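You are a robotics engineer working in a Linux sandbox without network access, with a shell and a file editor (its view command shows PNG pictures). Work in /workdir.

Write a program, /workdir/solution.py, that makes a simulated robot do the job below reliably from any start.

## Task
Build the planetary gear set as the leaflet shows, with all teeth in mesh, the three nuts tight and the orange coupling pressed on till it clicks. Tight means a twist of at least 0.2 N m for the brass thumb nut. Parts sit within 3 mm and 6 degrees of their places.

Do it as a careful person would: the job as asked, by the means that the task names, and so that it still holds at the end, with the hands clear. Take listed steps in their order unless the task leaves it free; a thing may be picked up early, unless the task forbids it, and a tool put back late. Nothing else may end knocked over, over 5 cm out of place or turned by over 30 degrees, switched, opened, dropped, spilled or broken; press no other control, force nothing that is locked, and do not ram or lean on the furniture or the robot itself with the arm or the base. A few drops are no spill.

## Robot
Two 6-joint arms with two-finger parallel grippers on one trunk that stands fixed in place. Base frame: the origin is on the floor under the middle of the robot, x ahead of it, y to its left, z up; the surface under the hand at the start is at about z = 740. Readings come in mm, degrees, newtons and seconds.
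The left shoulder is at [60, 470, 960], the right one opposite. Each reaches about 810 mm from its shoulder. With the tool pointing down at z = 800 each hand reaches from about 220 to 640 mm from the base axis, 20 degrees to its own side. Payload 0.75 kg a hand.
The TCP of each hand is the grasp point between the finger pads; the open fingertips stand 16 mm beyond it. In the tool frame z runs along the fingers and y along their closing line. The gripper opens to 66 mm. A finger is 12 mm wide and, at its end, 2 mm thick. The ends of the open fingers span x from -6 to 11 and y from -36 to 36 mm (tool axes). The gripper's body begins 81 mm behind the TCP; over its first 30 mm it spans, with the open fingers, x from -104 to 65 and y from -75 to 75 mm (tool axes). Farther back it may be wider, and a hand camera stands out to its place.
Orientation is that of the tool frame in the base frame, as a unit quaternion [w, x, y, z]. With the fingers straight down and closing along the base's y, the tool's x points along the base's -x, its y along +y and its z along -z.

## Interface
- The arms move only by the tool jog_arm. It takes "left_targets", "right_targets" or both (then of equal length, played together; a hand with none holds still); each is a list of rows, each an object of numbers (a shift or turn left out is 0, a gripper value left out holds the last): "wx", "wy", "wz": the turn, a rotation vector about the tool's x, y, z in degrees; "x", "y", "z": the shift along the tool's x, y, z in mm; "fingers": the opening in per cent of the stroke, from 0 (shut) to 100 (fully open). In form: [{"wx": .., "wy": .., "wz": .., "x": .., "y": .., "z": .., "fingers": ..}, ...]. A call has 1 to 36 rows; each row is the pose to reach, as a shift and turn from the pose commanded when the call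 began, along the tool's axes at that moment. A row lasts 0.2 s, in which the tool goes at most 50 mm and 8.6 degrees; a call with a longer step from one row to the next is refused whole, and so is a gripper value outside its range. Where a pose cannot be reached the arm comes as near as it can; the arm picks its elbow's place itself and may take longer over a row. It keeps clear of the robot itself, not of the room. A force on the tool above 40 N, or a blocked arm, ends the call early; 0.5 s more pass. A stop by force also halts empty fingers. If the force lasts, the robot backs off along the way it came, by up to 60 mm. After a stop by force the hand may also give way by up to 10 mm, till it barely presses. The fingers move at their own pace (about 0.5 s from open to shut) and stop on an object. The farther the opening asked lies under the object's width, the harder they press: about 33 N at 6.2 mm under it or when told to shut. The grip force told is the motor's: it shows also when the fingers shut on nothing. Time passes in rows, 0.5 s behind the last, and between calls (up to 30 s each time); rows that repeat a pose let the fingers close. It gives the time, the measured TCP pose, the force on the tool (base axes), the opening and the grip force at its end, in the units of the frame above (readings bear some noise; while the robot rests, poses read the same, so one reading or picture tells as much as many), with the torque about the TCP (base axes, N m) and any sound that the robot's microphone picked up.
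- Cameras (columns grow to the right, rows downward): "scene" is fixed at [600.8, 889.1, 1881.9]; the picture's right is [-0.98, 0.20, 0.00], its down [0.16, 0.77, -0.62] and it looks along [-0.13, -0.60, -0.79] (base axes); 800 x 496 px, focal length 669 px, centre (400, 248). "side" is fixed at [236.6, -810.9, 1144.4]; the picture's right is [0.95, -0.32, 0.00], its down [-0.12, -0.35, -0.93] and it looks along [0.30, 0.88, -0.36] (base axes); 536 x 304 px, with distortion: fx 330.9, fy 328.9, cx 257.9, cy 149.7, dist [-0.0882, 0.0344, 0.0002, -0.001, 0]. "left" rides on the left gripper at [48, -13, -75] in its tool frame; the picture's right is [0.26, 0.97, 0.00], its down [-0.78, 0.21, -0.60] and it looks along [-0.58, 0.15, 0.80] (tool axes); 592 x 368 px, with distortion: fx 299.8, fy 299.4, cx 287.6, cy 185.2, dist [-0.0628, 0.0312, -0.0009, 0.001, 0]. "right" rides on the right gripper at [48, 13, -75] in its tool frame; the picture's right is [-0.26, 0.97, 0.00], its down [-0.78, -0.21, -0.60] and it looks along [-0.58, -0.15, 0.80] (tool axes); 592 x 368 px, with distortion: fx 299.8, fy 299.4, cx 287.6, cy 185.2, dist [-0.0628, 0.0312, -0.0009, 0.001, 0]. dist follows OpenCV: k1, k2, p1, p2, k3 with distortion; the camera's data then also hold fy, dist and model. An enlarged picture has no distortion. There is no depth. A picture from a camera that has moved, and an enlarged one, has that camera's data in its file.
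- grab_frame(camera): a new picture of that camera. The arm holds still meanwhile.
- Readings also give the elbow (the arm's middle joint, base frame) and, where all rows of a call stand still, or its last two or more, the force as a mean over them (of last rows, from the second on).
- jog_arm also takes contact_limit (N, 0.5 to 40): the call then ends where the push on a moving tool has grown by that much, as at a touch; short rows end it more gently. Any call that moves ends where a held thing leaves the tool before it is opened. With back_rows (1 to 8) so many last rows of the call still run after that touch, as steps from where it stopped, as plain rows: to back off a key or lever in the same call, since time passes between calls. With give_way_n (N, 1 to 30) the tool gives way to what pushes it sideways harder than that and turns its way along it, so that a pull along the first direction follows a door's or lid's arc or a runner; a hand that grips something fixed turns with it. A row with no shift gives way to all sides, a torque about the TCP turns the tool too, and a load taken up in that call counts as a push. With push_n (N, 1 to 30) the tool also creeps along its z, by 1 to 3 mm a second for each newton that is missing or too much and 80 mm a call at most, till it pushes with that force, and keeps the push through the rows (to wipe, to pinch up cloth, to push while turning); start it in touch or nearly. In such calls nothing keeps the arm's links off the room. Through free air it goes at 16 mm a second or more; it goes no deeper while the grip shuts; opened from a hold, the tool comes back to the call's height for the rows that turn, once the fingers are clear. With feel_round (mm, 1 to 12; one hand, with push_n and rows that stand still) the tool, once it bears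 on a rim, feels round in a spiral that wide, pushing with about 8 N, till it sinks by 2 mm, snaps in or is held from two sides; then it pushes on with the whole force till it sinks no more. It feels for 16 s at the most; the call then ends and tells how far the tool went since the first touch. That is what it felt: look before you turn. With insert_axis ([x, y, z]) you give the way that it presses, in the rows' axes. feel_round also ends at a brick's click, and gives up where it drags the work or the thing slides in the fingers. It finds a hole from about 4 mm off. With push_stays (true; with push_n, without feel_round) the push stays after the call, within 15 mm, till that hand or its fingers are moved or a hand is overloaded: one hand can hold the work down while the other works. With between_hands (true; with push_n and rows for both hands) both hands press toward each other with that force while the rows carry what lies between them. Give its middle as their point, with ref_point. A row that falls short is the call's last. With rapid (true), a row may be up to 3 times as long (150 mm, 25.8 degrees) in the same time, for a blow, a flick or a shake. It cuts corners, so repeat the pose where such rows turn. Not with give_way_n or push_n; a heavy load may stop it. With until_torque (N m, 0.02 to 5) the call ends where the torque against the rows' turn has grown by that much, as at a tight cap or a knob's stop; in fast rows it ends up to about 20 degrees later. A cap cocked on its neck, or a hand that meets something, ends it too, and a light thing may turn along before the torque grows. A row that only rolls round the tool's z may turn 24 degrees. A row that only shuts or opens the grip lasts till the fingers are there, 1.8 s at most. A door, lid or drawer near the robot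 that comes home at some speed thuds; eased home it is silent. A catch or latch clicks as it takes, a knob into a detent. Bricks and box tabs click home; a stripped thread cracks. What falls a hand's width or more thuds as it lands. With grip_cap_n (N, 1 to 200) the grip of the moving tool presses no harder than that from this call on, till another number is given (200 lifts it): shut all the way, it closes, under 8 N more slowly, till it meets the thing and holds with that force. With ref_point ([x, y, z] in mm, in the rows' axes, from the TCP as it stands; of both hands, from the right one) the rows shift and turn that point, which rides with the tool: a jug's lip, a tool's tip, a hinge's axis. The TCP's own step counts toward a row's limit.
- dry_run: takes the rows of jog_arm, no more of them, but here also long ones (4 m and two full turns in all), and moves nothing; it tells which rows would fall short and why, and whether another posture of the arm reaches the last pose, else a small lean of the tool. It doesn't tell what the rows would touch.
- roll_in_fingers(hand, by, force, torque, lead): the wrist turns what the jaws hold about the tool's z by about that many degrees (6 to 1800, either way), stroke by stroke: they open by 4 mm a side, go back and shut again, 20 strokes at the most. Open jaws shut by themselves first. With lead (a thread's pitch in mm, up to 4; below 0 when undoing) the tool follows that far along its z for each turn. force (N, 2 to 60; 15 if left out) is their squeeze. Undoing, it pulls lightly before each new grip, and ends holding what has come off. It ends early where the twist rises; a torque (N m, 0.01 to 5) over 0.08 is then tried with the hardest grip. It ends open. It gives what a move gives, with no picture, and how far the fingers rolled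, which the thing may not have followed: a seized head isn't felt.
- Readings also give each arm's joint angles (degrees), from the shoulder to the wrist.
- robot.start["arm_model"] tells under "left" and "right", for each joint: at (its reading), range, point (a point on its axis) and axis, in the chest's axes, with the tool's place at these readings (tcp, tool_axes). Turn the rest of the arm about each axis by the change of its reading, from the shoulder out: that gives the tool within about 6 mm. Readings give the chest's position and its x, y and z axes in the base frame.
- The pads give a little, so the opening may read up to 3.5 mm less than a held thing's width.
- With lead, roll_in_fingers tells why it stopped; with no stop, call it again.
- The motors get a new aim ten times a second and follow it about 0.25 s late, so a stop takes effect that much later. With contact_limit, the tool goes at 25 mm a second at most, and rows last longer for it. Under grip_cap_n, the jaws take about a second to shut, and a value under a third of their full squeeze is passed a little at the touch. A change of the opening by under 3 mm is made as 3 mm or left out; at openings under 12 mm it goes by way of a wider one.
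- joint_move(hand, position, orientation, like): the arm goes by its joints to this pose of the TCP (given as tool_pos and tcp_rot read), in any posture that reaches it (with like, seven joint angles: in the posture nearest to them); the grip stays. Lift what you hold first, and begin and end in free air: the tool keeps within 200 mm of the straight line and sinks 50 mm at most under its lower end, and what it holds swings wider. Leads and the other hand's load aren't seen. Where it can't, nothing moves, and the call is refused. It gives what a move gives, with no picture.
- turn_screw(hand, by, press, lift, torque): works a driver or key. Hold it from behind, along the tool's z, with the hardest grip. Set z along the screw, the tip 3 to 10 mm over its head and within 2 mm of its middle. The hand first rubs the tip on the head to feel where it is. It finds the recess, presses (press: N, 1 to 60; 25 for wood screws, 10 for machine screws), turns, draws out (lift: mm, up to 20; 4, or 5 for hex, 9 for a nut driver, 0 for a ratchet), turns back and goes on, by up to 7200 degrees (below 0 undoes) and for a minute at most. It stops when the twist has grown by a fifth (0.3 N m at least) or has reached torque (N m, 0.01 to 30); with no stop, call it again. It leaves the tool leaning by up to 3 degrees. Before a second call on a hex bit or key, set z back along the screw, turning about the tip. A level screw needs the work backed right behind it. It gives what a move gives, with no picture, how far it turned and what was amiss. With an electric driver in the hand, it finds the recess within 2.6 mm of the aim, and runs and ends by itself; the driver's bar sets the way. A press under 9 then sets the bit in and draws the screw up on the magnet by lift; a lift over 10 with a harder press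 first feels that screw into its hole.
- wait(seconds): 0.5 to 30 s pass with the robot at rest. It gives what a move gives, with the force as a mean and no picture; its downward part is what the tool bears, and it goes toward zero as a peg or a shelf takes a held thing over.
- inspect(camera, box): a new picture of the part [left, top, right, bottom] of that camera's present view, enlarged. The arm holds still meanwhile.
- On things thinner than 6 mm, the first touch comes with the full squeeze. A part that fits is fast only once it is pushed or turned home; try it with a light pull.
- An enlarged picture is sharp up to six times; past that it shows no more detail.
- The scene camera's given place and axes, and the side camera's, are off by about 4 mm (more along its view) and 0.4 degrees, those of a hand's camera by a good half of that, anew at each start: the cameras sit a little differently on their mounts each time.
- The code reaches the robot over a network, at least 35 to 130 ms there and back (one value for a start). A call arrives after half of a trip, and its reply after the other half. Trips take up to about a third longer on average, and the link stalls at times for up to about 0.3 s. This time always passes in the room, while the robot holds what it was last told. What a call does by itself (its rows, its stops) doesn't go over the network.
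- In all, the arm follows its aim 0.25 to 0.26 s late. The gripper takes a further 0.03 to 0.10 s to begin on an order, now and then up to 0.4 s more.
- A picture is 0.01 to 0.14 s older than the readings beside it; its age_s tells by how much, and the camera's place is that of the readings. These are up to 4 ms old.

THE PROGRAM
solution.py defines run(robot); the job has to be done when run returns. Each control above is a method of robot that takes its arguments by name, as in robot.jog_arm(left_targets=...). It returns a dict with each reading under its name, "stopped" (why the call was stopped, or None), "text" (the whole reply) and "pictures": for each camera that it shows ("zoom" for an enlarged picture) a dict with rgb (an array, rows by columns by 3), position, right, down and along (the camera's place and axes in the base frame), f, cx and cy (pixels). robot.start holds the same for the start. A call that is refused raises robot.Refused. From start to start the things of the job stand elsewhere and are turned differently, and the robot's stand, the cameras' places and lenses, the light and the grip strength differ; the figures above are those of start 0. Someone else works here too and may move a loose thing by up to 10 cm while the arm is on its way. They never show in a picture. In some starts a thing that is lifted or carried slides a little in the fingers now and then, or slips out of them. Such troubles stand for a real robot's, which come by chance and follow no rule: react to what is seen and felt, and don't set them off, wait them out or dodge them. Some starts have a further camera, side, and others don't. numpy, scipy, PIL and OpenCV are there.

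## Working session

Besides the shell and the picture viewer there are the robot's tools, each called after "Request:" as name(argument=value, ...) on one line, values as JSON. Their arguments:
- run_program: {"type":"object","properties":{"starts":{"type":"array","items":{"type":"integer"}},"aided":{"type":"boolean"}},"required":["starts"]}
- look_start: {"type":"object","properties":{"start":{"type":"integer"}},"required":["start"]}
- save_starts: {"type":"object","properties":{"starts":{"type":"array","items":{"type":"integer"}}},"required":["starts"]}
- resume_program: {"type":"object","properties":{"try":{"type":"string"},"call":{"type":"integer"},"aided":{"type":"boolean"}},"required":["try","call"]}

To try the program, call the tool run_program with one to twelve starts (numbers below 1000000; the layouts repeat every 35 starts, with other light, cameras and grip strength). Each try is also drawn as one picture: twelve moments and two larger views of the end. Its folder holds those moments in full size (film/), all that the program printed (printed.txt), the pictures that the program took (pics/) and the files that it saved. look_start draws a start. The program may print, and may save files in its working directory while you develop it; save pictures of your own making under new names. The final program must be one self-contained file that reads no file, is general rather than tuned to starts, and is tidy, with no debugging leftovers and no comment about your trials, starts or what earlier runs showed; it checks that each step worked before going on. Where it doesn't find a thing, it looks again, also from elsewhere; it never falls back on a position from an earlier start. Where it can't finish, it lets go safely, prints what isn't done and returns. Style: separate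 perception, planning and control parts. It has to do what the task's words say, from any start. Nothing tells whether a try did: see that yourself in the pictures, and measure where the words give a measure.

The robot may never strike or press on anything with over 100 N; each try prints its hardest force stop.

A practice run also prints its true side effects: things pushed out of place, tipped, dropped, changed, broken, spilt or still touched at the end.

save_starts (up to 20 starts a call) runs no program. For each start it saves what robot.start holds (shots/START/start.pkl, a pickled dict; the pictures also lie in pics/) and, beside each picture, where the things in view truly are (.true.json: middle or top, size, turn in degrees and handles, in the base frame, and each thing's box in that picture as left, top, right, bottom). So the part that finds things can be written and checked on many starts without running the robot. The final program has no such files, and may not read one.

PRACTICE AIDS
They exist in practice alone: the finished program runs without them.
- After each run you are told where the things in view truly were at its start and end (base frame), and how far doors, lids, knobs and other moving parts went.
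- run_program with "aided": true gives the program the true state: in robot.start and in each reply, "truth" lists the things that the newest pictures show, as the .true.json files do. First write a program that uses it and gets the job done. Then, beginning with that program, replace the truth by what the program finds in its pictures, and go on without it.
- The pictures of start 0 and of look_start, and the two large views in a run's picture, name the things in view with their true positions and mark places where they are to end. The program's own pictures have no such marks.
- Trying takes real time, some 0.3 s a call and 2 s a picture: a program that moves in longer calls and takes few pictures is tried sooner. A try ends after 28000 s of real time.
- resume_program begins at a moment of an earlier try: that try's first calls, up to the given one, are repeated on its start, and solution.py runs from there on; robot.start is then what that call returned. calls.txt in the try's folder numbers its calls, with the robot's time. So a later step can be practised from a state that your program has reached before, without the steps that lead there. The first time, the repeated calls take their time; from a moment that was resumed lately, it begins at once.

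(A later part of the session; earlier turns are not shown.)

```bash
cd /workdir; cat src/k_hand.py
```

```text
class Mishap(Exception):
    """A step did not go as planned."""


class Hand(Arm):
    """What an arm does with the things on the bench: look at them, take them, carry them and set them down."""

    def __init__(self, robot, model, bench):
        super().__init__(robot, model)
        self.bench, self.partner, self.parked = bench, None, False
        self.held, self.hold, self.idle_sag = None, None, self.extra_sag

    def empty(self):
        """Takes note that the part is no longer in the fingers; gives that part."""
        thing, self.held, self.extra_sag = self.held, None, self.idle_sag
        thing.pose = self.tool @ self.hold
        return thing

    def stopped(self, reason):
        """Passes on why a call was stopped, unless the part has left the fingers."""
        if self.held and self.width < self.held.kind.grip[0] - 5.5:
            thing = self.empty()
            if not self.bench.in_housing(thing):
                self.bench.lose(thing)
            raise Mishap(f'the {thing.kind.name} slipped out of the fingers')
        return reason

    def rise(self, height, step=8.0, **options):
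        goal = within_reach(self.model, shifted(self.tool, UP * height), self.held.kind.weight if self.held else 0.0)
        return self.stopped(self.follow(between(self.tool, goal, step), free=False, **options))

    def ease(self):
        """Takes the push off whatever the hand bears on."""
        self.follow([self.tool] * 2, free=False)

    def go(self, goal, opening=None):
        for _ in range(3):
            self.anchor()
            path = route(self.model, self.tool, goal, self.bench, self.held, self.hold)
            stopped = self.stopped(self.follow(path, opening=opening))
            if not stopped or stopped == 'out of reach' and np.linalg.norm((self.tool - goal)[:3, 3]) < 25:
                return
            self.rise(20)
        raise Mishap(f'the {self.side} arm was stopped on its way')

    def park(self):
        if not self.parked:
            heading = -10 * np.sign(SHOULDERS[self.side][1])
            self.go(pose(leaning(heading), SHOULDERS[self.side] + polar(270, heading, 20)), STROKE)
            self.parked = True

    def travel(self, goal, opening=None):
        self.partner.park()
        self.parked = False
        self.go(goal, opening)

    def view(self, point, distance, *manner):
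        """Brings the camera to look at a point; tells whether the arm can."""
        tool = viewpoint(self.model, point, distance, *manner)
        if tool is not None:
            self.travel(tool, STROKE)
        return tool is not None

    def scan(self):
        """Takes a wide picture, and a closer one of each patch in it that no known thing accounts for."""
        bench, wide, tried, found = self.bench, self.look(), [], []

        def worth_a_look(patch):
            return (likely_kinds(patch, bench.missing()) and not bench.table.was_dismissed(patch)
                    and all(np.linalg.norm(patch.spot - old.spot) > 6 or patch.area < 0.7 * old.area for old in tried))

        while patch := next(filter(worth_a_look, strange_patches(wide, bench.things)), None):
            tried.append(patch)
            close = self.look(ball(patch.spot, patch.radius + 22), 0.0)
            if thing := identify(bench, wide, close, patch, likely_kinds(patch, bench.missing())):
                bench.add(thing, found)
                found.append(thing)
            else:
                bench.table.dismissed.append(patch)
        bench.table.note(wide, bench.things)

    def hover(self, thing, grasp):
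        """Goes over a thing with open fingers; gives a picture of it."""
        rise = max(45.0, 25 + min(thing.kind.height, 71) - thing.kind.grip[1])
        obstacles = np.vstack([self.bench.obstacles(), self.bench.table.clutter])
        self.travel(hover_pose(self.model, grasp_pose(thing.kind, thing.pose, *grasp[1:]), rise, obstacles), STROKE)
        return self.look(np.vstack([thing.bounds, ball(thing.position, 30)]), 0.15)

    def close_on(self, thing, grasp):
        """Comes down round a thing from over it and grips it."""
        kind, tool = thing.kind, grasp_pose(thing.kind, thing.pose, *grasp[1:])
        opening = min(STROKE, kind.grip[0] + 12)
        over = shifted(tool, UP * max(13 + min(kind.height, 71) - kind.grip[1], self.tool[2, 3] - tool[2, 3] - 25))
        stopped = self.follow(between(self.tool, within_reach(self.model, over), 8), opening=opening) or self.glide(tool, 8)
        for least in (1.6, 2.5, 3.0):
            if not stopped and least < np.linalg.norm((self.tool - tool)[:3, 3]) < 8:
                stopped = self.follow([tool] * 2)
        if not stopped and np.linalg.norm((self.tool - tool)[:3, 3]) < 4:
            self.hold, self.idle_sag = inverse(self.tool) @ thing.pose, self.extra_sag
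            self.grip(0)
            if -4.2 < self.width - kind.grip[0] < (9 if thing.toppled else 2.8):
                if not grasp.side:
                    self.hold[1, 3] -= apply(self.hold, [0, 0, kind.grip[1]])[1]
                return
            self.grip(opening)
        self.rise(45)
        raise Mishap(f'the fingers missed the {kind.name}')

    def measure_loose(self, picture, thing):
        """Makes sure that a part still stands where it did."""
        fit = self.bench.see_loose(picture, thing)
        if fit.score < (0.4 if thing.toppled else 0.5):
            self.bench.lose(thing)
            raise Mishap(f'the {thing.kind.name} is not where it was')
        thing.pose = fit.pose

    def find_again(self, thing, grasp):
        self.measure_loose(self.hover(thing, grasp), thing)

    def take(self, thing, grasp):
        self.find_again(thing, grasp)
        self.close_on(thing, grasp)
        self.held = thing
        self.stopped(self.glide(within_reach(self.model, shifted(self.tool, UP * 35), thing.kind.weight), 8))
        self.see_held()

    def see_held(self):
        """Measures how the part sits in the fingers."""
        self.held.pose = self.tool @ self.hold
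        picture = self.look(self.held.bounds, 0.15)
        fit = self.bench.see_held(picture, self.held, self.hold)
        if fit.score > 0.35:
            self.hold = inverse(picture.tool) @ fit.pose
        self.held.pose = picture.tool @ self.hold

    def over(self, goal, height):
        """The tool's pose that holds the part at this height over its goal."""
        return shifted(goal, UP * height) @ inverse(self.hold)

    def offset(self, goal):
        """The twist from the goal to the part in the fingers."""
        return pose_twist(inverse(goal) @ self.tool @ self.hold)

    def height(self, goal):
        """How far the highest side of the part in the fingers stands over its goal."""
        offset = self.offset(goal)
        return offset[2] + self.held.kind.radius * math.radians(max(0.0, np.linalg.norm(offset[3:5]) - 1.5))

    def sink(self, goal, height, step=2.0):
        return self.stopped(self.follow(between(self.tool, self.over(goal, height), step, 1.0), free=False))

    def let_go(self, spare):
        """Opens the fingers a little and draws them off the part that they held."""
        thing = self.empty()
        self.ease()
        self.grip(thing.kind.grip[0] + spare)
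        self.rise(min(thing.kind.height, 71) - thing.kind.grip[1] + 25, 5.0)
        self.anchor()

    def set_down(self, goal):
        def gap():
            return (self.tool @ self.hold - goal)[2, 3]

        thing, toppled = self.held, self.held.toppled
        self.travel(self.over(goal, 25))
        self.see_held()
        self.sink(goal, 6, 5.0)
        self.sink(goal, -3)
        if gap() > 2.5:
            self.sink(goal, -6)
        if gap() > 4:
            self.bench.table.keep_off(goal[:3, 3])
            raise Mishap(f'the {thing.kind.name} does not come down on the table')
        self.let_go(10)
        thing.pose = pose(aligning(thing.pose[:3, 2], goal[:3, 2]) @ thing.pose[:3, :3], [*thing.position[:2], goal[2, 3]])
        if toppled:                                 # it settles by itself, and has to be looked for
            self.bench.lose(thing)

    def carry(self, move):
        self.take(move.thing, move.grasp)
        self.set_down(move.goal)

    def pull(self, thing, shift):
        """Draws the thing in the fingers over the table, leaning into its friction bit by bit."""
        start, way, lead = self.tool, unit(shift), np.zeros(6)
        for _ in range(int(np.linalg.norm(shift) / 6) + 12):
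            done = (self.tool - start)[:3, 3] @ way
            left = np.linalg.norm(shift) - done
            if left < 4 or self.width < thing.kind.grip[0] - 5:
                break
            aim = self.model.joints_for(self.model.bent(shifted(start, way * (done + min(left, 14))), 6))
            if self.send(between(self.command, chain(self.side, aim - self.droop(aim)[0] + lead)[0], 7, 2)):
                lead = np.zeros(6)
            else:
                lead = lead + 0.6 * (aim - self.joints)
        self.held = thing
        self.let_go(12)
        thing.pose = upright([*thing.position[:2], TABLE], yaw_of(thing.pose))

    def rake(self, move):
        """Draws the carrier top over the table with the shut fingers pressed into one of its holes."""
        thing, (_, heading, lean, hole) = move.thing, move.grasp
        self.hover(Thing(TOP_HOLE, thing.pose @ pose(position=[*hole, 0])), move.grasp._replace(side=0))
        self.measure_loose(self.look(thing.bounds, 0.15), thing)
        start, end = (grasp_pose(TOP_HOLE, placed, heading, lean) for placed in (thing.pose @ pose(position=[*hole, 0]), move.goal))
        if not self.follow(between(self.tool, shifted(start, UP * 14), 8), opening=0):
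            path = between(self.tool, start, 2) + [start] * 2 + between(start, end, 3)
            self.follow(path, forces=[-UP * np.clip(2.0 * (row - 5), 0, 5) for row in range(len(path))])
        self.rise(40, 5.0)
        self.bench.lose(thing)


class Builder(Hand):
    """A hand that also puts parts into the housing."""

    def see_goal(self, goal):
        """The place for the held part, as a new picture shows it."""
        picture = self.look()
        self.held.pose = picture.tool @ self.hold
        self.bench.see_assembly(picture)
        return self.bench.slot_near(self.held.kind, goal)

    def line_up(self, goal, height):
        """Brings the part straight over its place, no lower than this height; gives that place."""
        sag = self.extra_sag
        for round_ in range(5):
            goal = self.see_goal(goal)
            offset = self.offset(goal)
            if not self.held.kind.pitch:
                goal, offset[5] = goal @ pose(about_z(offset[5])), 0.0
            leeway = 4.0 if round_ == 4 else 0.0
            if np.linalg.norm(offset[:2]) < 0.8 + 0.15 * round_ + leeway and np.abs(offset[3:]).max() < 0.7 + leeway:
                return goal
            if not leeway:
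                self.stopped(self.follow(between(self.tool, self.over(goal, np.clip(offset[2] - 1, height - 1.5, height + 2)), 1.5, 0.7)))
        self.extra_sag = sag
        raise Mishap(f'the {self.held.kind.name} cannot be lined up')

    def work_in(self, goal, width, force):
        """Presses the part lightly on what it caught on, and circles and twists it till it finds its way."""
        height, twist = self.height(goal), min(5.0, math.degrees(width / self.held.kind.radius))
        path, forces = [], []
        for step in range(17):
            swell = min(1, step / 3, (16 - step) / 3)
            place = upright(polar(width * swell, 45 * step, height), twist * swell * math.sin(1.25 * step))
            path.append(goal @ place @ inverse(self.hold))
            forces.append(-UP * force * min(1, (step + 1) / 2))
        self.stopped(self.follow(path, forces=forces))

    def sinks_to(self, goal, low):
        """Lowers the part toward a height; tells whether it has come near enough.

        At the seat that leaves a little way to drop, since the fingertips may land on the seat's rim.
        """
        enough = max(low, 0) + 3.5
        self.sink(goal, min(low, self.offset(goal)[2]))
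        if self.height(goal) > enough and self.force[2] < 6.5:        # only the joints' friction holds it back
            self.sink(goal, low - 3.5)
        if self.held.kind.period or self.height(goal) > enough - 0.5 or low > 0 and self.force[2] > 9:
            self.see_held()
        return self.height(goal) < enough

    def aim_anew(self, goal, side, twist):
        """Lifts the sun gear off the planets' teeth, and holds it a little aside and turned; gives that aim."""
        gap = yaw_of(self.bench.mounted(CARRIER)[0].pose) + 60 + 120 * side
        aim = shifted(goal @ pose(about_z(twist)), polar(1.0, gap))
        self.sink(goal, SUN.catches[-1] + 3.5)
        self.stopped(self.follow(between(self.tool, self.over(aim, SUN.catches[-1] + 2.5), 0.7, 2.0)))
        return aim

    def get_down(self, goal, low):
        """Lowers the part to a height, past whatever it catches on; gives its goal, which a gear may have turned."""
        hold, aim, workings = self.hold, goal, [(1.5, 4), (3.0, 6), (1.5, 9), (3.0, 9)]
        twists = [4, -4, 8, -8, 0] if self.held.kind is SUN else []
        while not self.sinks_to(aim, low):
            if not workings or np.linalg.norm(pose_twist(inverse(hold) @ self.hold)[3:]) > 20:
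                raise Mishap(f'the {self.held.kind.name} caught on its way in')
            if twists and self.height(goal) < SUN.catches[-1] + 2:
                aim = self.aim_anew(goal, len(twists), twists.pop(0))
            else:
                self.work_in(aim, *workings.pop(0))
        return pose(aim[:3, :3], goal[:3, 3])

    def lower(self, goal):
        kind = self.held.kind
        for catch in [catch for catch in kind.catches if catch < self.height(goal) + 2]:
            if self.height(goal) > catch + 12:
                self.stopped(self.glide(self.over(goal, catch + 6), 4, free=False))
                goal = self.line_up(goal, catch + 5)
            goal = self.get_down(goal, max(catch - 7, -3))
        low = math.inf
        while kind not in (NUT, COUPLING) and self.height(goal) > 1.8 and low > -3:
            low = max(self.height(goal) - 12, -3)
            goal = self.get_down(goal, low)
        if kind in (LARGE_BEARING, SMALL_BEARING) and self.height(goal) > 1.8:
            self.work_in(goal, 1.5 + 0.5 * min(len(self.held.failures), 3), 4)
        return goal

    def press_home(self, goal):
        """Pushes the coupling on till it clicks."""
        for force in (8, 14, 20, 26, 32):
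            tool = self.over(goal, self.offset(goal)[2])
            self.stopped(self.follow([tool] * 4, forces=[-UP * force * share for share in (0.7, 0.85, 1, 1)]))
            if {'snap', 'click'} & set(self.sounds):
                return
        raise Mishap('the coupling does not click')

    @property
    def wrist_angle(self):
        return solve_joints(self.side, self.command)[5]

    @property
    def twist(self):
        return self.reply[self.side + '_torque'][2]

    def roll(self, angle, step, opening, **options):
        """Sets the fingers, then turns the hand about its own axis."""
        count = math.ceil(abs(angle) / step)
        rows = [{'fingers': 100 * opening / STROKE}] + [{'wz': angle * (row + 1) / count} for row in range(count)]
        self.note(self.robot.jog_arm(**{self.side + '_targets': rows}, **options))
        self.command = self.command @ pose(about_z(angle))
        if stopped := self.reply['stopped']:
            self.lose_track(stopped=True)
            self.ease()
        if self.width < NUT.grip[0] - 4.5:
            raise Mishap('the fingers slid off the nut')
        return stopped

    def take_new_hold(self, nut, goal):
        """Lets go of the nut, turns back and centres the fingers on it; gives its height over its seat."""
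        self.roll(-158 - self.wrist_angle, 23.9, 34)
        self.bench.see_assembly(self.look())
        goal = self.bench.slot_near(NUT, goal)
        fit = self.bench.see_mounted(self.look(apply(goal, ball(UP * 12, 22))), nut, goal)
        offset = pose_twist(inverse(goal) @ fit.pose)
        if fit.score < 0.6 or np.linalg.norm(offset[:2]) > 2.5:
            raise Mishap('the nut is not on its stud')
        nut.pose = fit.pose
        middle = (goal[:3, 3] + UP * offset[2] + nut.position) / 2 + UP * (NUT.grip[1] + TIP - 0.5)
        for least in (1.8, 2.0, 2.3):
            if np.linalg.norm((self.tool[:3, 3] - middle) * [1, 1, 0.8]) > least:
                self.follow(between(self.tool, pose(aligning(self.tool[:3, 2], -UP) @ self.tool[:3, :3], middle), 1.5))
        return offset[2]

    def run_down(self, nut, goal, height):
        """Spins the nut with a light grip till it is nearly down."""
        heights = []
        while not heights or height > 1.9 and (len(heights) < 4 or heights[-4] - height > 0.6):
            if height > 1.9:
                self.roll(min(158 - self.wrist_angle, (height - 1.3) * 360 / THREAD_PITCH), 23.9, 22.5)
            height = self.take_new_hold(nut, goal)
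            heights.append(height)
        if height > 3:
            raise Mishap('the nut does not run down its stud')

    def comes_tight(self):
        """Turns the nut slowly with a firm grip, and in small steps once it resists; tells whether it has come tight."""
        while (room := 137 - self.wrist_angle) > 10:
            if self.roll(min(room, 150), 4.5, 0, until_torque=0.13) or self.twist > 0.15:
                most = 0.0
                for step in range(10):
                    self.roll(2.5, 3, 0)
                    most = max(most, self.twist)
                    if most > 0.15 and step == 9 or most > NUT_TORQUE + 0.06 or most > max(NUT_TORQUE, self.twist + 0.08):
                        return most > NUT_TORQUE
                    if step == 3 and most <= 0.15:
                        break
        return False

    def tighten(self, goal):
        """Screws the nut in the fingers down, and draws the hand off it."""
        height, nut = self.height(goal), self.empty()
        try:
            self.ease()
            self.run_down(nut, goal, height)
            for _ in range(6):
                if self.comes_tight():
                    return
                self.take_new_hold(nut, goal)
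            raise Mishap('the nut does not come tight')
        finally:
            if self.width > NUT.grip[0] - 4.5:
                self.grip(34)
            self.rise(45, 6)
            self.anchor()
            self.roll(-self.wrist_angle, 23.9, STROKE)

    def measure(self, thing, goal):
        """A close look at a part in the housing; gives its fit and its place."""
        picture = self.look(apply(goal, thing.kind.bounds), 0.3)
        self.bench.see_assembly(picture)
        goal = self.bench.slot_near(thing.kind, goal)
        return self.bench.see_mounted(picture, thing, goal), goal

    def inspect_mounted(self, thing, goal):
        """Steps back from a part that was let go in the housing, and makes sure that it sits in its place."""
        self.rise(40, 14, opening=STROKE)
        best, slack = None, 2 if thing.kind is COUPLING else min(len(thing.failures), 2)
        for swing in (None, -30, 30):
            if swing:
                self.view(goal[:3, 3], 220, 12, swing)
            self.bench.see_assembly(self.look(self.bench.housing.bounds), learn=True)
            fit, goal = self.measure(thing, self.bench.slot_near(thing.kind, goal))
            if fit.score > (best.score - 0.05 if best else 0.45):
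                best, thing.pose, offset = fit, fit.pose, pose_twist(inverse(goal) @ fit.pose)
                in_mesh = not thing.kind.teeth or abs(offset[5]) < 6.5 + 1.5 * slack
                if in_mesh and np.abs(offset[:3]).max() < 1.9 + 0.4 * slack and np.linalg.norm(offset[3:5]) < 3 + slack:
                    seen = goal if thing.kind in (LARGE_BEARING, RING, COVER) else fit.pose        # these have next to no play
                    thing.pose = upright([*seen[:2, 3], goal[2, 3]], yaw_of(seen))
                    return self.bench.set_mounted(thing)
        if not best:
            self.bench.lose(thing)
        raise Mishap(f'the {thing.kind.name} does not sit in its place')

    def check_mesh(self):
        """Measures how the planets' teeth stand. One on whose teeth the ring gear would land no longer counts as mounted."""
        bench, errors = self.bench, {}
        self.view(bench.housing.position + UP * PLANET.seat, 190)
        bench.see_assembly(self.look(bench.housing.bounds), learn=True)
        for planet in bench.mounted(PLANET):
            fit = bench.see_mounted(self.look(planet.bounds, 0.3), planet, planet.pose)
            planet.pose = upright(planet.position, yaw_of(fit.pose))
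            errors[planet] = abs(wrap(yaw_of(fit.pose) - bench.meshing_yaw(PLANET), PLANET.pitch))
        worst = max(errors, key=errors.get)
        worst.mounted = errors[worst] < 0.28 * PLANET.pitch
        return worst.mounted

    def bring(self, move):
        """Takes a part from the table and holds it straight over its place; gives that place."""
        thing, kind, yaw = move.thing, move.thing.kind, yaw_of(move.thing.pose)
        self.take(thing, move.grasp)
        goal = self.bench.slot_near(kind, move.goal @ pose(about_z(yaw_of(thing.pose) - yaw)))
        if kind.radius > 50:
            self.travel(within_reach(self.model, self.over(goal, kind.catches[0] + 7 + kind.sway), kind.weight))
            self.see_held()
            self.stopped(self.glide(self.over(goal, kind.catches[0] + 7), 5))
        else:
            self.travel(self.over(goal, kind.catches[0] + 7))
        self.see_held()
        return self.line_up(goal, kind.catches[0] + 3)

    def take_again(self, move):
        """Grips a part that does not sit right in the housing and lifts it clear of what it caught on; gives its place."""
        thing, kind = move.thing, move.thing.kind
        self.find_again(thing, move.grasp)
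        self.close_on(thing, move.grasp)
        self.held = thing
        self.see_held()
        goal = self.bench.slot_near(kind, thing.pose)
        if kind in FLAT and np.linalg.norm(self.offset(goal)[:2]) > 6:
            self.rise(max(10.0, kind.catches[0] + kind.sway - 2 * self.offset(goal)[2] + self.height(goal)), 4)
        height = self.height(goal)
        if kind is NUT and height < 5.5:
            return goal
        if height > 1.8 or kind is SUN:
            height = min([catch for catch in kind.catches if catch > height - 4], default=height) + 2
        self.sink(goal, height + 2)
        self.see_held()
        return self.line_up(goal, height + 2)

    def runs_on_studs(self, goal):
        """Whether the studs guide the held part: it then binds less when it is let go than when it is pulled."""
        kind, offset = self.held.kind, self.offset(goal)
        return kind in (RING, COVER) and offset[2] < kind.catches[-1] - 3 and np.linalg.norm(offset[:2]) < 4

    def mount(self, move):
        thing, kind, goal = move.thing, move.thing.kind, move.goal
        self.sounds = []
        try:
            goal = self.lower(self.take_again(move) if self.bench.in_housing(thing) else self.bring(move))
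            if kind is COUPLING:
                self.press_home(goal)
        except Mishap:
            if self.held and kind is CARRIER_TOP:             # a sun gear that is a tooth off forces the pins aside
                self.bench.mounted(SUN)[0].mounted = False
            if self.held and not self.runs_on_studs(goal):
                raise
            if not self.held:
                if kind in (NUT, COUPLING) or thing not in self.bench.things or not self.bench.in_housing(thing):
                    raise
                self.grip(kind.grip[0] + 6)
                self.rise(kind.height + 25, 5.0)
        if self.held and kind is NUT:
            self.tighten(goal)
        elif self.held:
            self.let_go(6)
        self.inspect_mounted(thing, goal)
```

```bash
cd /workdir; cat src/h_bench.py src/d_parts.py
```

```text
class Bench:
    """What is known about the things on the table, and how pictures keep it up to date."""

    TURNING = (CARRIER, PIN, BUSH, PLANET, CARRIER_TOP)

    def __init__(self, models):
        self.calibration = Calibration(models)
        self.housing, self.things, self.table = None, [], TableMap()
        self.lost = []                              # the parts that went missing, each where it was last known
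        self.fallen = set()                         # the kinds of which a part has gone missing, and so may have toppled
        self.stuck = []                             # the parts for which no way off their place is known

    def place_housing(self, roughly):
        """Takes note of a new place of the housing."""
        self.calibration.housing_moved(roughly)
        if not self.housing:
            self.housing = Thing(HOUSING, self.calibration.housing)
            self.housing.mounted = True
            self.things.append(self.housing)
        self.move_group(self.assembly(), self.housing, self.calibration.housing)

    def learn(self, picture, fit):
        """Takes a measurement of the housing into the calibration."""
        self.calibration.add(picture.model, picture.joints, inverse(picture.camera) @ fit.pose, fit.information)
        self.move_group(self.mounted(), self.housing, self.calibration.housing)

    def drift_of(self, fit):
        """How far a fit of the housing puts its wall from where it was taken to be."""
        x, y, *_, yaw = pose_twist(inverse(self.calibration.housing) @ fit.pose)
        return math.hypot(x, y) + abs(yaw)

    def lose(self, thing):
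        self.things.remove(thing)
        self.lost.append(thing)
        self.fallen.add(thing.kind)

    def set_mounted(self, thing):
        thing.mounted = True
        if len(self.mounted(thing.kind)) == thing.kind.count:
            self.things = [other for other in self.things if other.mounted or other.kind is not thing.kind]

    def in_housing(self, thing):
        return thing.position[2] > TABLE + 20 and np.linalg.norm((thing.position - self.housing.position)[:2]) < 80

    def add(self, new, beside=()):
        """Takes in a thing that was found. It replaces what was thought to stand in its place, but not what was seen beside it."""
        def gives_way(thing):
            if PARTS_BLOCK in (thing.kind, new.kind):
                return thing.kind is new.kind
            twin = thing.kind is new.kind and np.linalg.norm(thing.position - new.position) < 24
            return not thing.mounted and thing not in beside and (twin or min(map(thing.gap_to, new.crown[::3])) < 2.5)

        replaced = list(filter(gives_way, self.things))
        if new.kind in self.missing() or all(thing.kind is new.kind for thing in replaced):
            self.things = [thing for thing in self.things if thing not in replaced] + [new]

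    def imagine(self, things):
        """This bench with other things on it, for planning."""
        bench = copy.copy(self)
        bench.things = things
        return bench

    def loose(self, kind=None):
        kinds, toppled = [kind] if kind else LEAFLET, self.toppled()
        return [thing for thing in self.things if not thing.mounted and thing.kind in kinds and thing not in toppled]

    def toppled(self):
        return [thing for thing in self.things if thing.toppled and not self.in_housing(thing)]

    def missing(self):
        return [kind for kind in LEAFLET + [PARTS_BLOCK] if sum(thing.kind is kind for thing in self.things) < kind.count]

    def movable(self):
        return [thing for thing in self.loose() if thing not in self.stuck]

    def holes(self):
        """The floor and the radius of each hole in the parts block."""
        return [(apply(thing.pose, floor), radius) for thing in self.things if thing.kind is PARTS_BLOCK
                for floor, radius in BLOCK_HOLES.items()]

    def floor_under(self, point):
        return max([TABLE] + [floor[2] for floor, radius in self.holes() if np.linalg.norm((point - floor)[:2]) < radius + 2])

    def mounted(self, *kinds):
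        return [thing for thing in self.things if thing.mounted and (not kinds or thing.kind in kinds)]

    def assembly(self):
        """The housing with all that lies in it, mounted or not."""
        return [thing for thing in self.things if thing.mounted or self.in_housing(thing)]

    def obstacles(self, *but):
        return np.vstack([thing.crown for thing in self.things if thing not in but] + [np.zeros((0, 3))])

    def hiders(self, *but, near=None):
        return [(thing.kind.shape, thing.pose) for thing in self.things if thing not in but
                and (near is None or np.linalg.norm(thing.position[:2] - near[:2]) < 80 + thing.kind.radius)]

    def meshing_yaw(self, kind):
        """The turn at which a gear's teeth mesh as the carrier stands; the ring gear has a tooth in line with each stud."""
        housing = yaw_of(self.housing.pose)
        return housing + (4 if kind is SUN else -2) * (yaw_of(self.mounted(CARRIER)[0].pose) - housing)

    def slots(self, kind):
        """The free places in the housing for this kind of part."""
        if kind is PIN:
            carrier = self.mounted(CARRIER)[0]
            spots = [(apply(carrier.pose, [*hole, 22]), carrier) for hole in PIN_HOLES]
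        elif kind in (BUSH, PLANET):
            spots = [(apply(pin.pose, [0, 0, pin.kind.height]), pin) for pin in self.mounted(PIN if kind is BUSH else BUSH)]
        elif kind is NUT:
            spots = [(apply(self.housing.pose, [*stud, 101]), self.housing) for stud in STUDS]
        else:
            base = {SUN: CARRIER, CARRIER_TOP: CARRIER, SMALL_BEARING: SUN, COUPLING: SUN}.get(kind, HOUSING)
            spots = [(apply(thing.pose, [0, 0, thing.kind.height]), thing) for thing in self.mounted(base)]
        yaw = self.meshing_yaw(kind) if kind.teeth else yaw_of(spots[0][1].pose) + (60 if kind is CARRIER else 0)
        return [upright([x, y, self.housing.position[2] + kind.seat], yaw) for (x, y, _), _ in spots
                if all(math.hypot(x - other.position[0], y - other.position[1]) > 12 for other in self.mounted(kind))]

    def slot_near(self, kind, goal):
        """The free place that is nearest to a goal, turned as nearly like the goal as the part allows."""
        slot = min(self.slots(kind), key=lambda slot: np.linalg.norm((slot - goal)[:3, 3]))
        yaw = yaw_of(goal) + (wrap(yaw_of(slot) - yaw_of(goal), kind.pitch) if kind.pitch else 0)
        return pose(aligning(UP, self.housing.pose[:3, 2]) @ about_z(yaw), slot[:3, 3])

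    def move_group(self, group, lead, placed):
        change = twist_pose(pose_twist(placed @ inverse(lead.pose)))
        for thing in group:
            thing.pose = change @ thing.pose

    def shape_of(self, group, lead):
        """The shape of several things together, in the frame of one of them."""
        shape = Shape()
        for thing in group:
            relative = inverse(lead.pose) @ thing.pose
            shape.include(thing.kind.shape, upright(relative[:3, 3], yaw_of(relative)))
        return shape

    def assembly_shape(self):
        return self.shape_of(self.assembly(), self.housing) if self.housing else HOUSING.shape

    def fit_group(self, picture, group, lead, start, spread):
        hiders = self.hiders(*group, near=lead.position)
        return picture.refine(self.shape_of(group, lead), start, looseness(spread), hiders, reaches=(2.5, 1.5, 0.8, 0.5, 0.3))

    def see_assembly(self, picture, learn=False):
        """Sets the housing, with all that is in it, to where this picture shows it; then finds the carrier's turn."""
        fixed = [thing for thing in self.mounted() if thing.kind not in self.TURNING]
        self.move_group(self.mounted(), self.housing, self.calibration.housing)
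        fit = self.fit_group(picture, fixed, self.housing, self.housing.pose, (1, 1, 0.7, 0.15, 0.15, 0.4))
        if learn and fit.score > 0.5 and fit.count > 120:
            if self.drift_of(fit) > 0.9:
                self.place_housing(fit.pose)
            self.learn(picture, fit)
        if fit.score > 0.3:
            self.move_group(self.mounted(), self.housing, fit.pose)
        if self.mounted(CARRIER) and not self.mounted(COVER):
            self.see_carrier(picture)
        return fit

    def see_carrier(self, picture):
        """Fits the carrier with what rides on it; it turns at a touch, so other turns are tried if its last one fits badly."""
        def fit_at(angle):
            centred = self.housing.pose @ upright([0, 0, CARRIER.seat], yaw + angle)
            return self.fit_group(picture, group, carrier, centred, (0.2, 0.2, 0.3, 0.3, 0.3, 3))

        group, carrier = self.mounted(*self.TURNING), self.mounted(CARRIER)[0]
        yaw = yaw_of(inverse(self.housing.pose) @ carrier.pose)
        fit = fit_at(0)
        if fit.score < 0.55:
            other = max(map(fit_at, range(-27, 28, 6)), key=merit_of)
            if other.count > 60 and other.score > max(0.5, fit.score + 0.12):
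                fit = other
        if fit.score > 0.3:
            self.move_group(group, carrier, fit.pose)
        return fit

    def see_mounted(self, picture, thing, expected):
        """Fits a part near its place in the housing; it may still stand too high, or ride on one side."""
        kind, hiders = thing.kind, self.hiders(thing, near=expected[:3, 3])
        starts = [thing.pose] + [shifted(expected, UP * height) for height in np.arange(0, kind.catches[0] + 5, 2.0)]
        if kind is CARRIER_TOP:
            starts += [expected @ pose(turn(polar(8.5, angle + 30)), 3.7 * UP) for angle in range(0, 360, 60)]
        fits = [picture.refine(kind.shape, start, looseness((0.7, 0.7, 2, 2, 2, 5)), hiders) for start in starts]
        return picture.turn_to_teeth(kind, max(fits, key=merit_of), hiders)

    def fit_standing(self, picture, kind, guess, reach, turns, but=None):
        """Fits a thing that stands within reach of the guess: on the table, or askew on something else."""
        hiders, grain = self.hiders(but, near=guess[:3, 3]), 2.0 if kind.period else 1.0
        guesses = [guess @ pose(about_z(angle)) for angle in turns]
        fits = []
        for start in picture.slide(kind.shape, guesses, reach, hiders, keep=4, grain=grain):
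            flat = upright([*start[:2, 3], self.floor_under(start[:3, 3])], yaw_of(start))
            fits.append(picture.refine(kind.shape, start, looseness((5, 5, 0.5, 0.15, 0.15, 5)), hiders, flat, (2, 1.2, 0.8, 0.5, 0.3, 0.3)))
            on_block = any(thing.kind is PARTS_BLOCK and thing.gap_to(start[:3, 3]) < kind.radius for thing in self.things)
            if kind in LEAFLET and (on_block or kind in FLAT and guess[2, 3] > TABLE + 2):
                spread = (5, 5, 3, 6, 6, 5) if kind.radius > 25 else (5, 5, 3, 0.5, 0.5, 5)
                fit = picture.refine(kind.shape, start, looseness(spread), hiders, flat, (4, 3, 2, 1.5, 1.2, 0.8, 0.5, 0.3, 0.3))
                fits.append(fit._replace(score=fit.score - 0.03))
        return max(fits, key=merit_of, default=no_fit(guess))

    def fit_toppled(self, picture, kind, rests, spot, reach, turns, but=None):
        """Fits a part that lies on the table in one of these ways, within reach of a spot."""
        if kind in (PIN, SUN):
            return picture.match_steel(kind, rests[0], spot, reach, turns, [thing for thing in self.things if thing is not but])
        hiders, fits = self.hiders(but, near=spot), [no_fit(upright(spot))]
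        for rest in rests:
            guesses = [kind.resting(about_z(angle) @ rest, spot) for angle in turns]
            for start in picture.slide(kind.whole_shape, guesses, reach, hiders, keep=4, grain=1.5):
                loose = looseness((5, 5, 0.5, 1, 1, 8), start, upright(start[:3, 3]))
                fits.append(picture.refine(kind.whole_shape, start, loose, hiders, reaches=(2.5, 1.8, 1.2, 0.8, 0.5, 0.3, 0.3)))
        return max(fits, key=merit_of)

    def see_loose(self, picture, thing):
        """Fits a part near the place where it was last seen."""
        if self.in_housing(thing):
            self.see_assembly(picture)
            return self.see_mounted(picture, thing, self.slot_near(thing.kind, thing.pose))
        if thing.toppled:
            return self.fit_toppled(picture, thing.kind, [thing.pose[:3, :3]], thing.bounds.mean(0), 14, (-12, -6, 0, 6, 12), thing)
        return self.fit_standing(picture, thing.kind, thing.pose, 14, (-6, -3, 0, 3, 6) if thing.kind.period else (0,), thing)

    def see_held(self, picture, thing, hold):
        """Fits the part in the fingers; hold is its pose in the tool's frame as last known."""
        pinch, hiders = picture.tool @ pose(position=Gripper.PINCH), self.hiders(thing, near=(picture.tool @ hold)[:3, 3])
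        slips = [(0, 0, 0), (0, 0, 6), (0, 0, -6), (-3, 0, 0), (3, 0, 0), (0, 0, 12), (0, 0, -12), *itertools.product((-3, 3), (0,), (8, -8))]
        if thing.kind is RING:
            slips += itertools.product((0,), (6, -6, 12, -12), (0, 8, -8))
        fits = []
        for slide, droop, tip in slips:
            expected = pinch @ twist_pose([0, 0, slide, droop, tip, 0]) @ inverse(pinch) @ picture.tool @ hold
            fits.append(picture.refine(thing.shape, expected, looseness((1.5, 1, 1.5, 1.5, 2.5, 2), expected, pinch),
                                       hiders, reaches=(2.5, 1.8, 1.2, 0.8, 0.5, 0.3, 0.3)))
            if fits[-1].score > 0.65:
                break
        return picture.turn_to_teeth(thing.kind, max(fits, key=merit_of), hiders)


STUDS = [polar(66, angle)[:2] for angle in (60, 180, 300)]
PIN_HOLES = [polar(30, angle)[:2] for angle in (0, 120, 240)]
BLOCK_HOLES = {(-87.5, 0, 4): 5.4, (-53.5, 0, 4): 5.4, (-19.5, 0, 4): 5.4, (50.3, 0, 4): 10.4}       # their floors and radii


def eared_disc(low, high, bore=0.0, hole=3.35):
    """The outline that housing, ring gear and cover share: a round wall with an ear for each stud."""
    shape = Shape().solid(56, low, high, bore=bore)
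    for stud in STUDS:
        angle = bearing_of(stud)
        shape.arc(56, high, start=angle + 12, end=angle + 108, count=20)
        shape.arc(9.9, high, stud, angle - 90, angle + 90, count=8).arc(hole, high, stud, count=8)
        shape.solid(10, low, high, stud, bore=hole).solid(6.5, low, high, stud * 56 / 66)
    return shape


def housing_shape():
    shape = eared_disc(0, 53.9, bore=46, hole=3).post(56, 14, 51, count=4)
    shape.arc(46, 53.9, count=60).arcs((46, 30.1), (21.4, 34.7), (25.7, 35.8), count=24).solid(25.7, 30, 35.8, bore=21.6)
    shape.slab(-88, 80, -80, 80, 12)
    for stud in STUDS:
        shape.post(3, 57, 97, stud, count=8).arc(1.95, 101, stud, count=6).solid(3, 54, 101, stud)
    return shape


def spider(shape, hub, end, low, high):
    """Adds the three arms of the carrier or its top."""
    for hole in PIN_HOLES:
        along = pose(about_z(bearing_of(hole)))
        for side in (-end, end):
            shape.line(apply(along, [hub, side, high]), apply(along, [27, side, high]), count=5)
        shape.solid(end, low, high, hole * 0.5).solid(end - 2, low, high, hole * 0.6)
    return shape


def carrier_shape():
    shape = Shape().arcs((4, 44.1), (6, 41), (10, 24.7), count=18).post(6, 26, 40, count=4)
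    shape.solid(6, 25, 41).solid(4, 41, 44.1).solid(10, 0, 24.7).solid(16, 10, 15.2)
    for hole in PIN_HOLES:
        shape.arc(5.15, 22.1, hole, count=12).arc(6.2, 23.1, hole, count=12).arc(10.05, 22.7, hole, count=20)
        shape.post(10, 11, 21, hole, count=3).solid(10, 10, 22.7, hole, bore=6.2)
    return spider(shape, 15, 9.5, 10, 15.2)


def carrier_top_shape():
    shape = Shape().arcs((9.5, 9.2), (15.05, 8.9), (9.5, 0.5), count=28).solid(15, 0, 8.9, bore=9.5)
    for hole in PIN_HOLES:
        angle = bearing_of(hole)
        shape.arc(5.45, 3.7, hole, count=16).arc(9.5, 3.7, hole, angle - 90, angle + 90, count=12)
        shape.solid(9.5, 0, 3.7, hole, bore=5.45)
        along = pose(about_z(angle))
        for side in (-9.5, 9.5):
            shape.line(apply(along, [14, side, 3.7]), apply(along, [30, side, 3.7]), count=5)
        shape.solid(7.5, 0, 3.7, hole * 0.57)
    return shape


def bearing_shape(bore, radius, height, seal):
    shape = Shape().arcs((bore + 0.75, height), (seal[0], height), (seal[1], height), (radius - 1.05, height))
    shape.arcs((radius, height - 1), (radius, 0.9), (bore, 0.9), count=24).post(radius, 2, height - 2, count=3)
    return shape.solid(radius, 0.9, height - 1, bore=bore)


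def pin_shape():
    return Shape().arcs((3.55, 33), (5, 30.8), (5, 1.5), count=24).post(5, 3, 29, count=10).solid(5, 1.5, 30.8).solid(3.55, 0, 33)


def bush_shape():
    shape = Shape().arcs((5.35, 17.1), (7.2, 16.6), (11, 1.6)).post(7.2, 3, 15, count=5)
    return shape.solid(7.2, 0, 16.6, bore=5.3).solid(11, 0, 1.6, bore=7)


def planet_shape():
    shape = Shape().arcs((8.25, 15.2), (12.4, 15.2), count=40).arc(7.45, 1.7, count=16)
    return shape.solid(12.4, 0, 15.2, bore=7.6).solid(17, 0, 12, bore=13)


def ring_shape():
    return eared_disc(0, 18, bore=47.4).arc(47.4, 18, count=60).solid(48, 0, 15, bore=43.6)


def sun_shape():
    shape = Shape().arcs((3.1, 70.9), (4.7, 68.6), (6.4, 59.8), (7.4, 58.4), (8.5, 20.8), count=20).arc(12.4, 15.1, count=40)
    shape.post(7.4, 23, 57, count=8).solid(3.1, 68, 70.9).solid(4.7, 58, 68.6).solid(7.4, 20, 58.4).solid(8.5, 15, 20.8)
    return shape.solid(12.4, 0, 15.1).solid(17, 0, 12, bore=13)


def cover_shape():
    shape = eared_disc(0, 19.3).arcs((8.95, 27.2), (17.7, 31.2), (22.9, 31.6)).arc(23, 19.4, count=20)
    return shape.solid(23, 19, 31.6, bore=17.8).solid(18, 19, 27.2, bore=9)


def nut_shape():
    shape = Shape().arcs((3.35, 15), (12, 15), count=36).post(12.9, 6, 13.5, count=4)
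    return shape.solid(12.9, 6, 14, bore=3.3).solid(12, 5, 15, bore=3.3).solid(8.5, 0, 5, bore=3.3)


def coupling_shape():
    shape = Shape().arcs((17, 26), (19, 24), (19, 14), count=40).post(19, 15, 23, count=3)
    return shape.solid(17, 24, 26).solid(19, 14, 24).solid(11, 0, 14)


def parts_block_shape():
    shape = Shape().slab(-107.5, 107.5, -26, 26, 16)
    for floor, radius in BLOCK_HOLES.items():
        shape.arc(radius, 16, floor, count=int(radius) + 6).solid(radius + 11, 0, 16, floor, bore=radius)
    return shape


class Kind:
    """A kind of thing.

    grip: the width that the fingers hold and the height of their tips on the part;
    seat: the height of its foot in the housing;
    catches: the heights over its seat at which it may catch on its way down;
    period: the turn after which its outline is the same (0 for round parts);
    teeth: their number, on a gear that must be turned to mesh; weight: in newtons;
    hue: the logarithms of red and of blue over green on its top, counted from the table's.
    """

    def __init__(self, name, shape, grip=None, seat=0.0, catches=(), period=0, teeth=0, count=1, weight=0.8, hue=(-0.13, 0.25)):
        self.name, self.shape, self.grip, self.seat, self.catches = name, shape, grip, seat, catches
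        self.period, self.teeth, self.count, self.weight, self.hue = period, teeth, count, weight, hue
        self.pitch = 360 / teeth if teeth else period
        self.radius, self.height = float(np.linalg.norm(shape.crown[:, :2], axis=1).max()), float(shape.crown[:, 2].max())
        self.sway = 0.25 * self.radius               # how far its rim may drop when it slips in the fingers
        self.bounds = np.array([polar(self.radius, angle, z) for angle in range(0, 360, 45) for z in (0, self.height)])
        self.whole_shape, self.rests = shape, []

    def may_topple(self, tilts, underside):
        """Tells the tilts at which such a part comes to rest after a fall, and the edges that then show besides."""
        self.whole_shape, self.rests = underside.include(self.shape, pose()), [about_y(tilt) @ about_z(60) for tilt in tilts]

    def resting(self, rotation, spot):
        """The pose of such a part that touches the table, turned like this, with its middle over a spot."""
        lowest = (np.vstack(self.shape.hulls) @ rotation[2]).min(initial=0.0)
        return pose(rotation, [*(spot - rotation[:, 2] * self.height / 2)[:2], TABLE - lowest])


HOUSING = Kind('gear housing', housing_shape(), (10, 42), period=360, weight=0)
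PARTS_BLOCK = Kind('parts block', parts_block_shape(), period=360, hue=(-0.5, 0.5))
LARGE_BEARING = Kind('large bearing', bearing_shape(10, 21, 12, (13.3, 17.8)), (42, 6.5), 30, (5.8,))
CARRIER = Kind('planet carrier', carrier_shape(), (12, 29), 31, (11,), period=120, weight=1.9)
PIN = Kind('planet pin', pin_shape(), (10, 20), 46.5, (7.6,), count=3)
BUSH = Kind('bronze bush', bush_shape(), (14.4, 7), 54.2, (25,), count=3, hue=(0.17, -0.35))
PLANET = Kind('planet gear', planet_shape(), (33, 4), 56, (23, 15.4), teeth=15, count=3)
RING = Kind('ring gear', ring_shape(), (12, 5), 54, (47, 17.5), period=120, weight=5.8)
SUN = Kind('sun gear shaft', sun_shape(), (14.8, 34), 55.4, (18.8, 15), teeth=15, weight=1.8)
CARRIER_TOP = Kind('carrier top', carrier_top_shape(), (30, 4.2), 71.4, (55, 7.7), period=120)
COVER = Kind('housing cover', cover_shape(), (46, 22), 71.5, (40, 29), period=120, weight=3.4, hue=(-0.38, 0.12))
SMALL_BEARING = Kind('small bearing', bearing_shape(7.5, 17.5, 11, (10.55, 14.65)), (35, 5.3), 99.2, (28, 17), hue=(0.55, 0.03))
NUT = Kind('thumb nut', nut_shape(), (25.5, 4), 90.9, (12.5,), count=3, hue=(0.06, -0.55))
COUPLING = Kind('orange coupling', coupling_shape(), (38, 15), 116.4, (11,), hue=(0.22, -0.12))
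TOP_HOLE = Kind('hole of the carrier top', Shape().solid(9.5, 0, 3.7), (0, 2))
LEAFLET = [LARGE_BEARING, CARRIER, PIN, BUSH, PLANET, RING, SUN, CARRIER_TOP, COVER, SMALL_BEARING, NUT, COUPLING]
FLAT = [RING, CARRIER_TOP, COVER]                   # after a fall they may lean on other things
CARRIER.may_topple((33.7,), Shape())
PIN.may_topple((90,), Shape())
BUSH.may_topple((104, 180), Shape().arcs((11, 0), (5.35, 0)))
SUN.may_topple((102,), Shape())
NUT.may_topple((50, 90, 180), Shape().arcs((3.8, 0), (8.5, 0), (12, 5)))
COUPLING.may_topple((60, 90, 180), Shape().arcs((5.9, 0), (10.4, 0), (11, 14)).post(11, 2, 12))
TOPPLED = 27.0                                      # the tilt beyond which a part no longer stands on its foot
RIDGES = (11.0, 13.4, 14.4, 15.4), 15.15            # radii on a gear's hub and along its teeth's flat ridges; their height
THREAD_PITCH = 1.0
NUT_TORQUE = 0.3                                    # N m as read, of which the wrist's own friction takes up to 0.08


class Thing:
    """One part, where it was last seen."""

    def __init__(self, kind, placed):
        self.kind, self.pose, self.mounted = kind, placed, False
        self.failures = []                          # the arms and headings with which a step failed on it

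    def gap_to(self, point):
        """How far, seen from above, a point lies from this thing."""
        return float(np.linalg.norm(self.crown[:, :2] - point[:2], axis=1).min())

    @property
    def position(self):
        return self.pose[:3, 3]

    @property
    def toppled(self):
        return self.kind not in FLAT and tilt_of(self.pose) > TOPPLED

    @property
    def shape(self):
        return self.kind.whole_shape if self.toppled else self.kind.shape

    @property
    def crown(self):
        return apply(self.pose, self.kind.shape.crown)

    @property
    def bounds(self):
        return apply(self.pose, self.kind.bounds)
```

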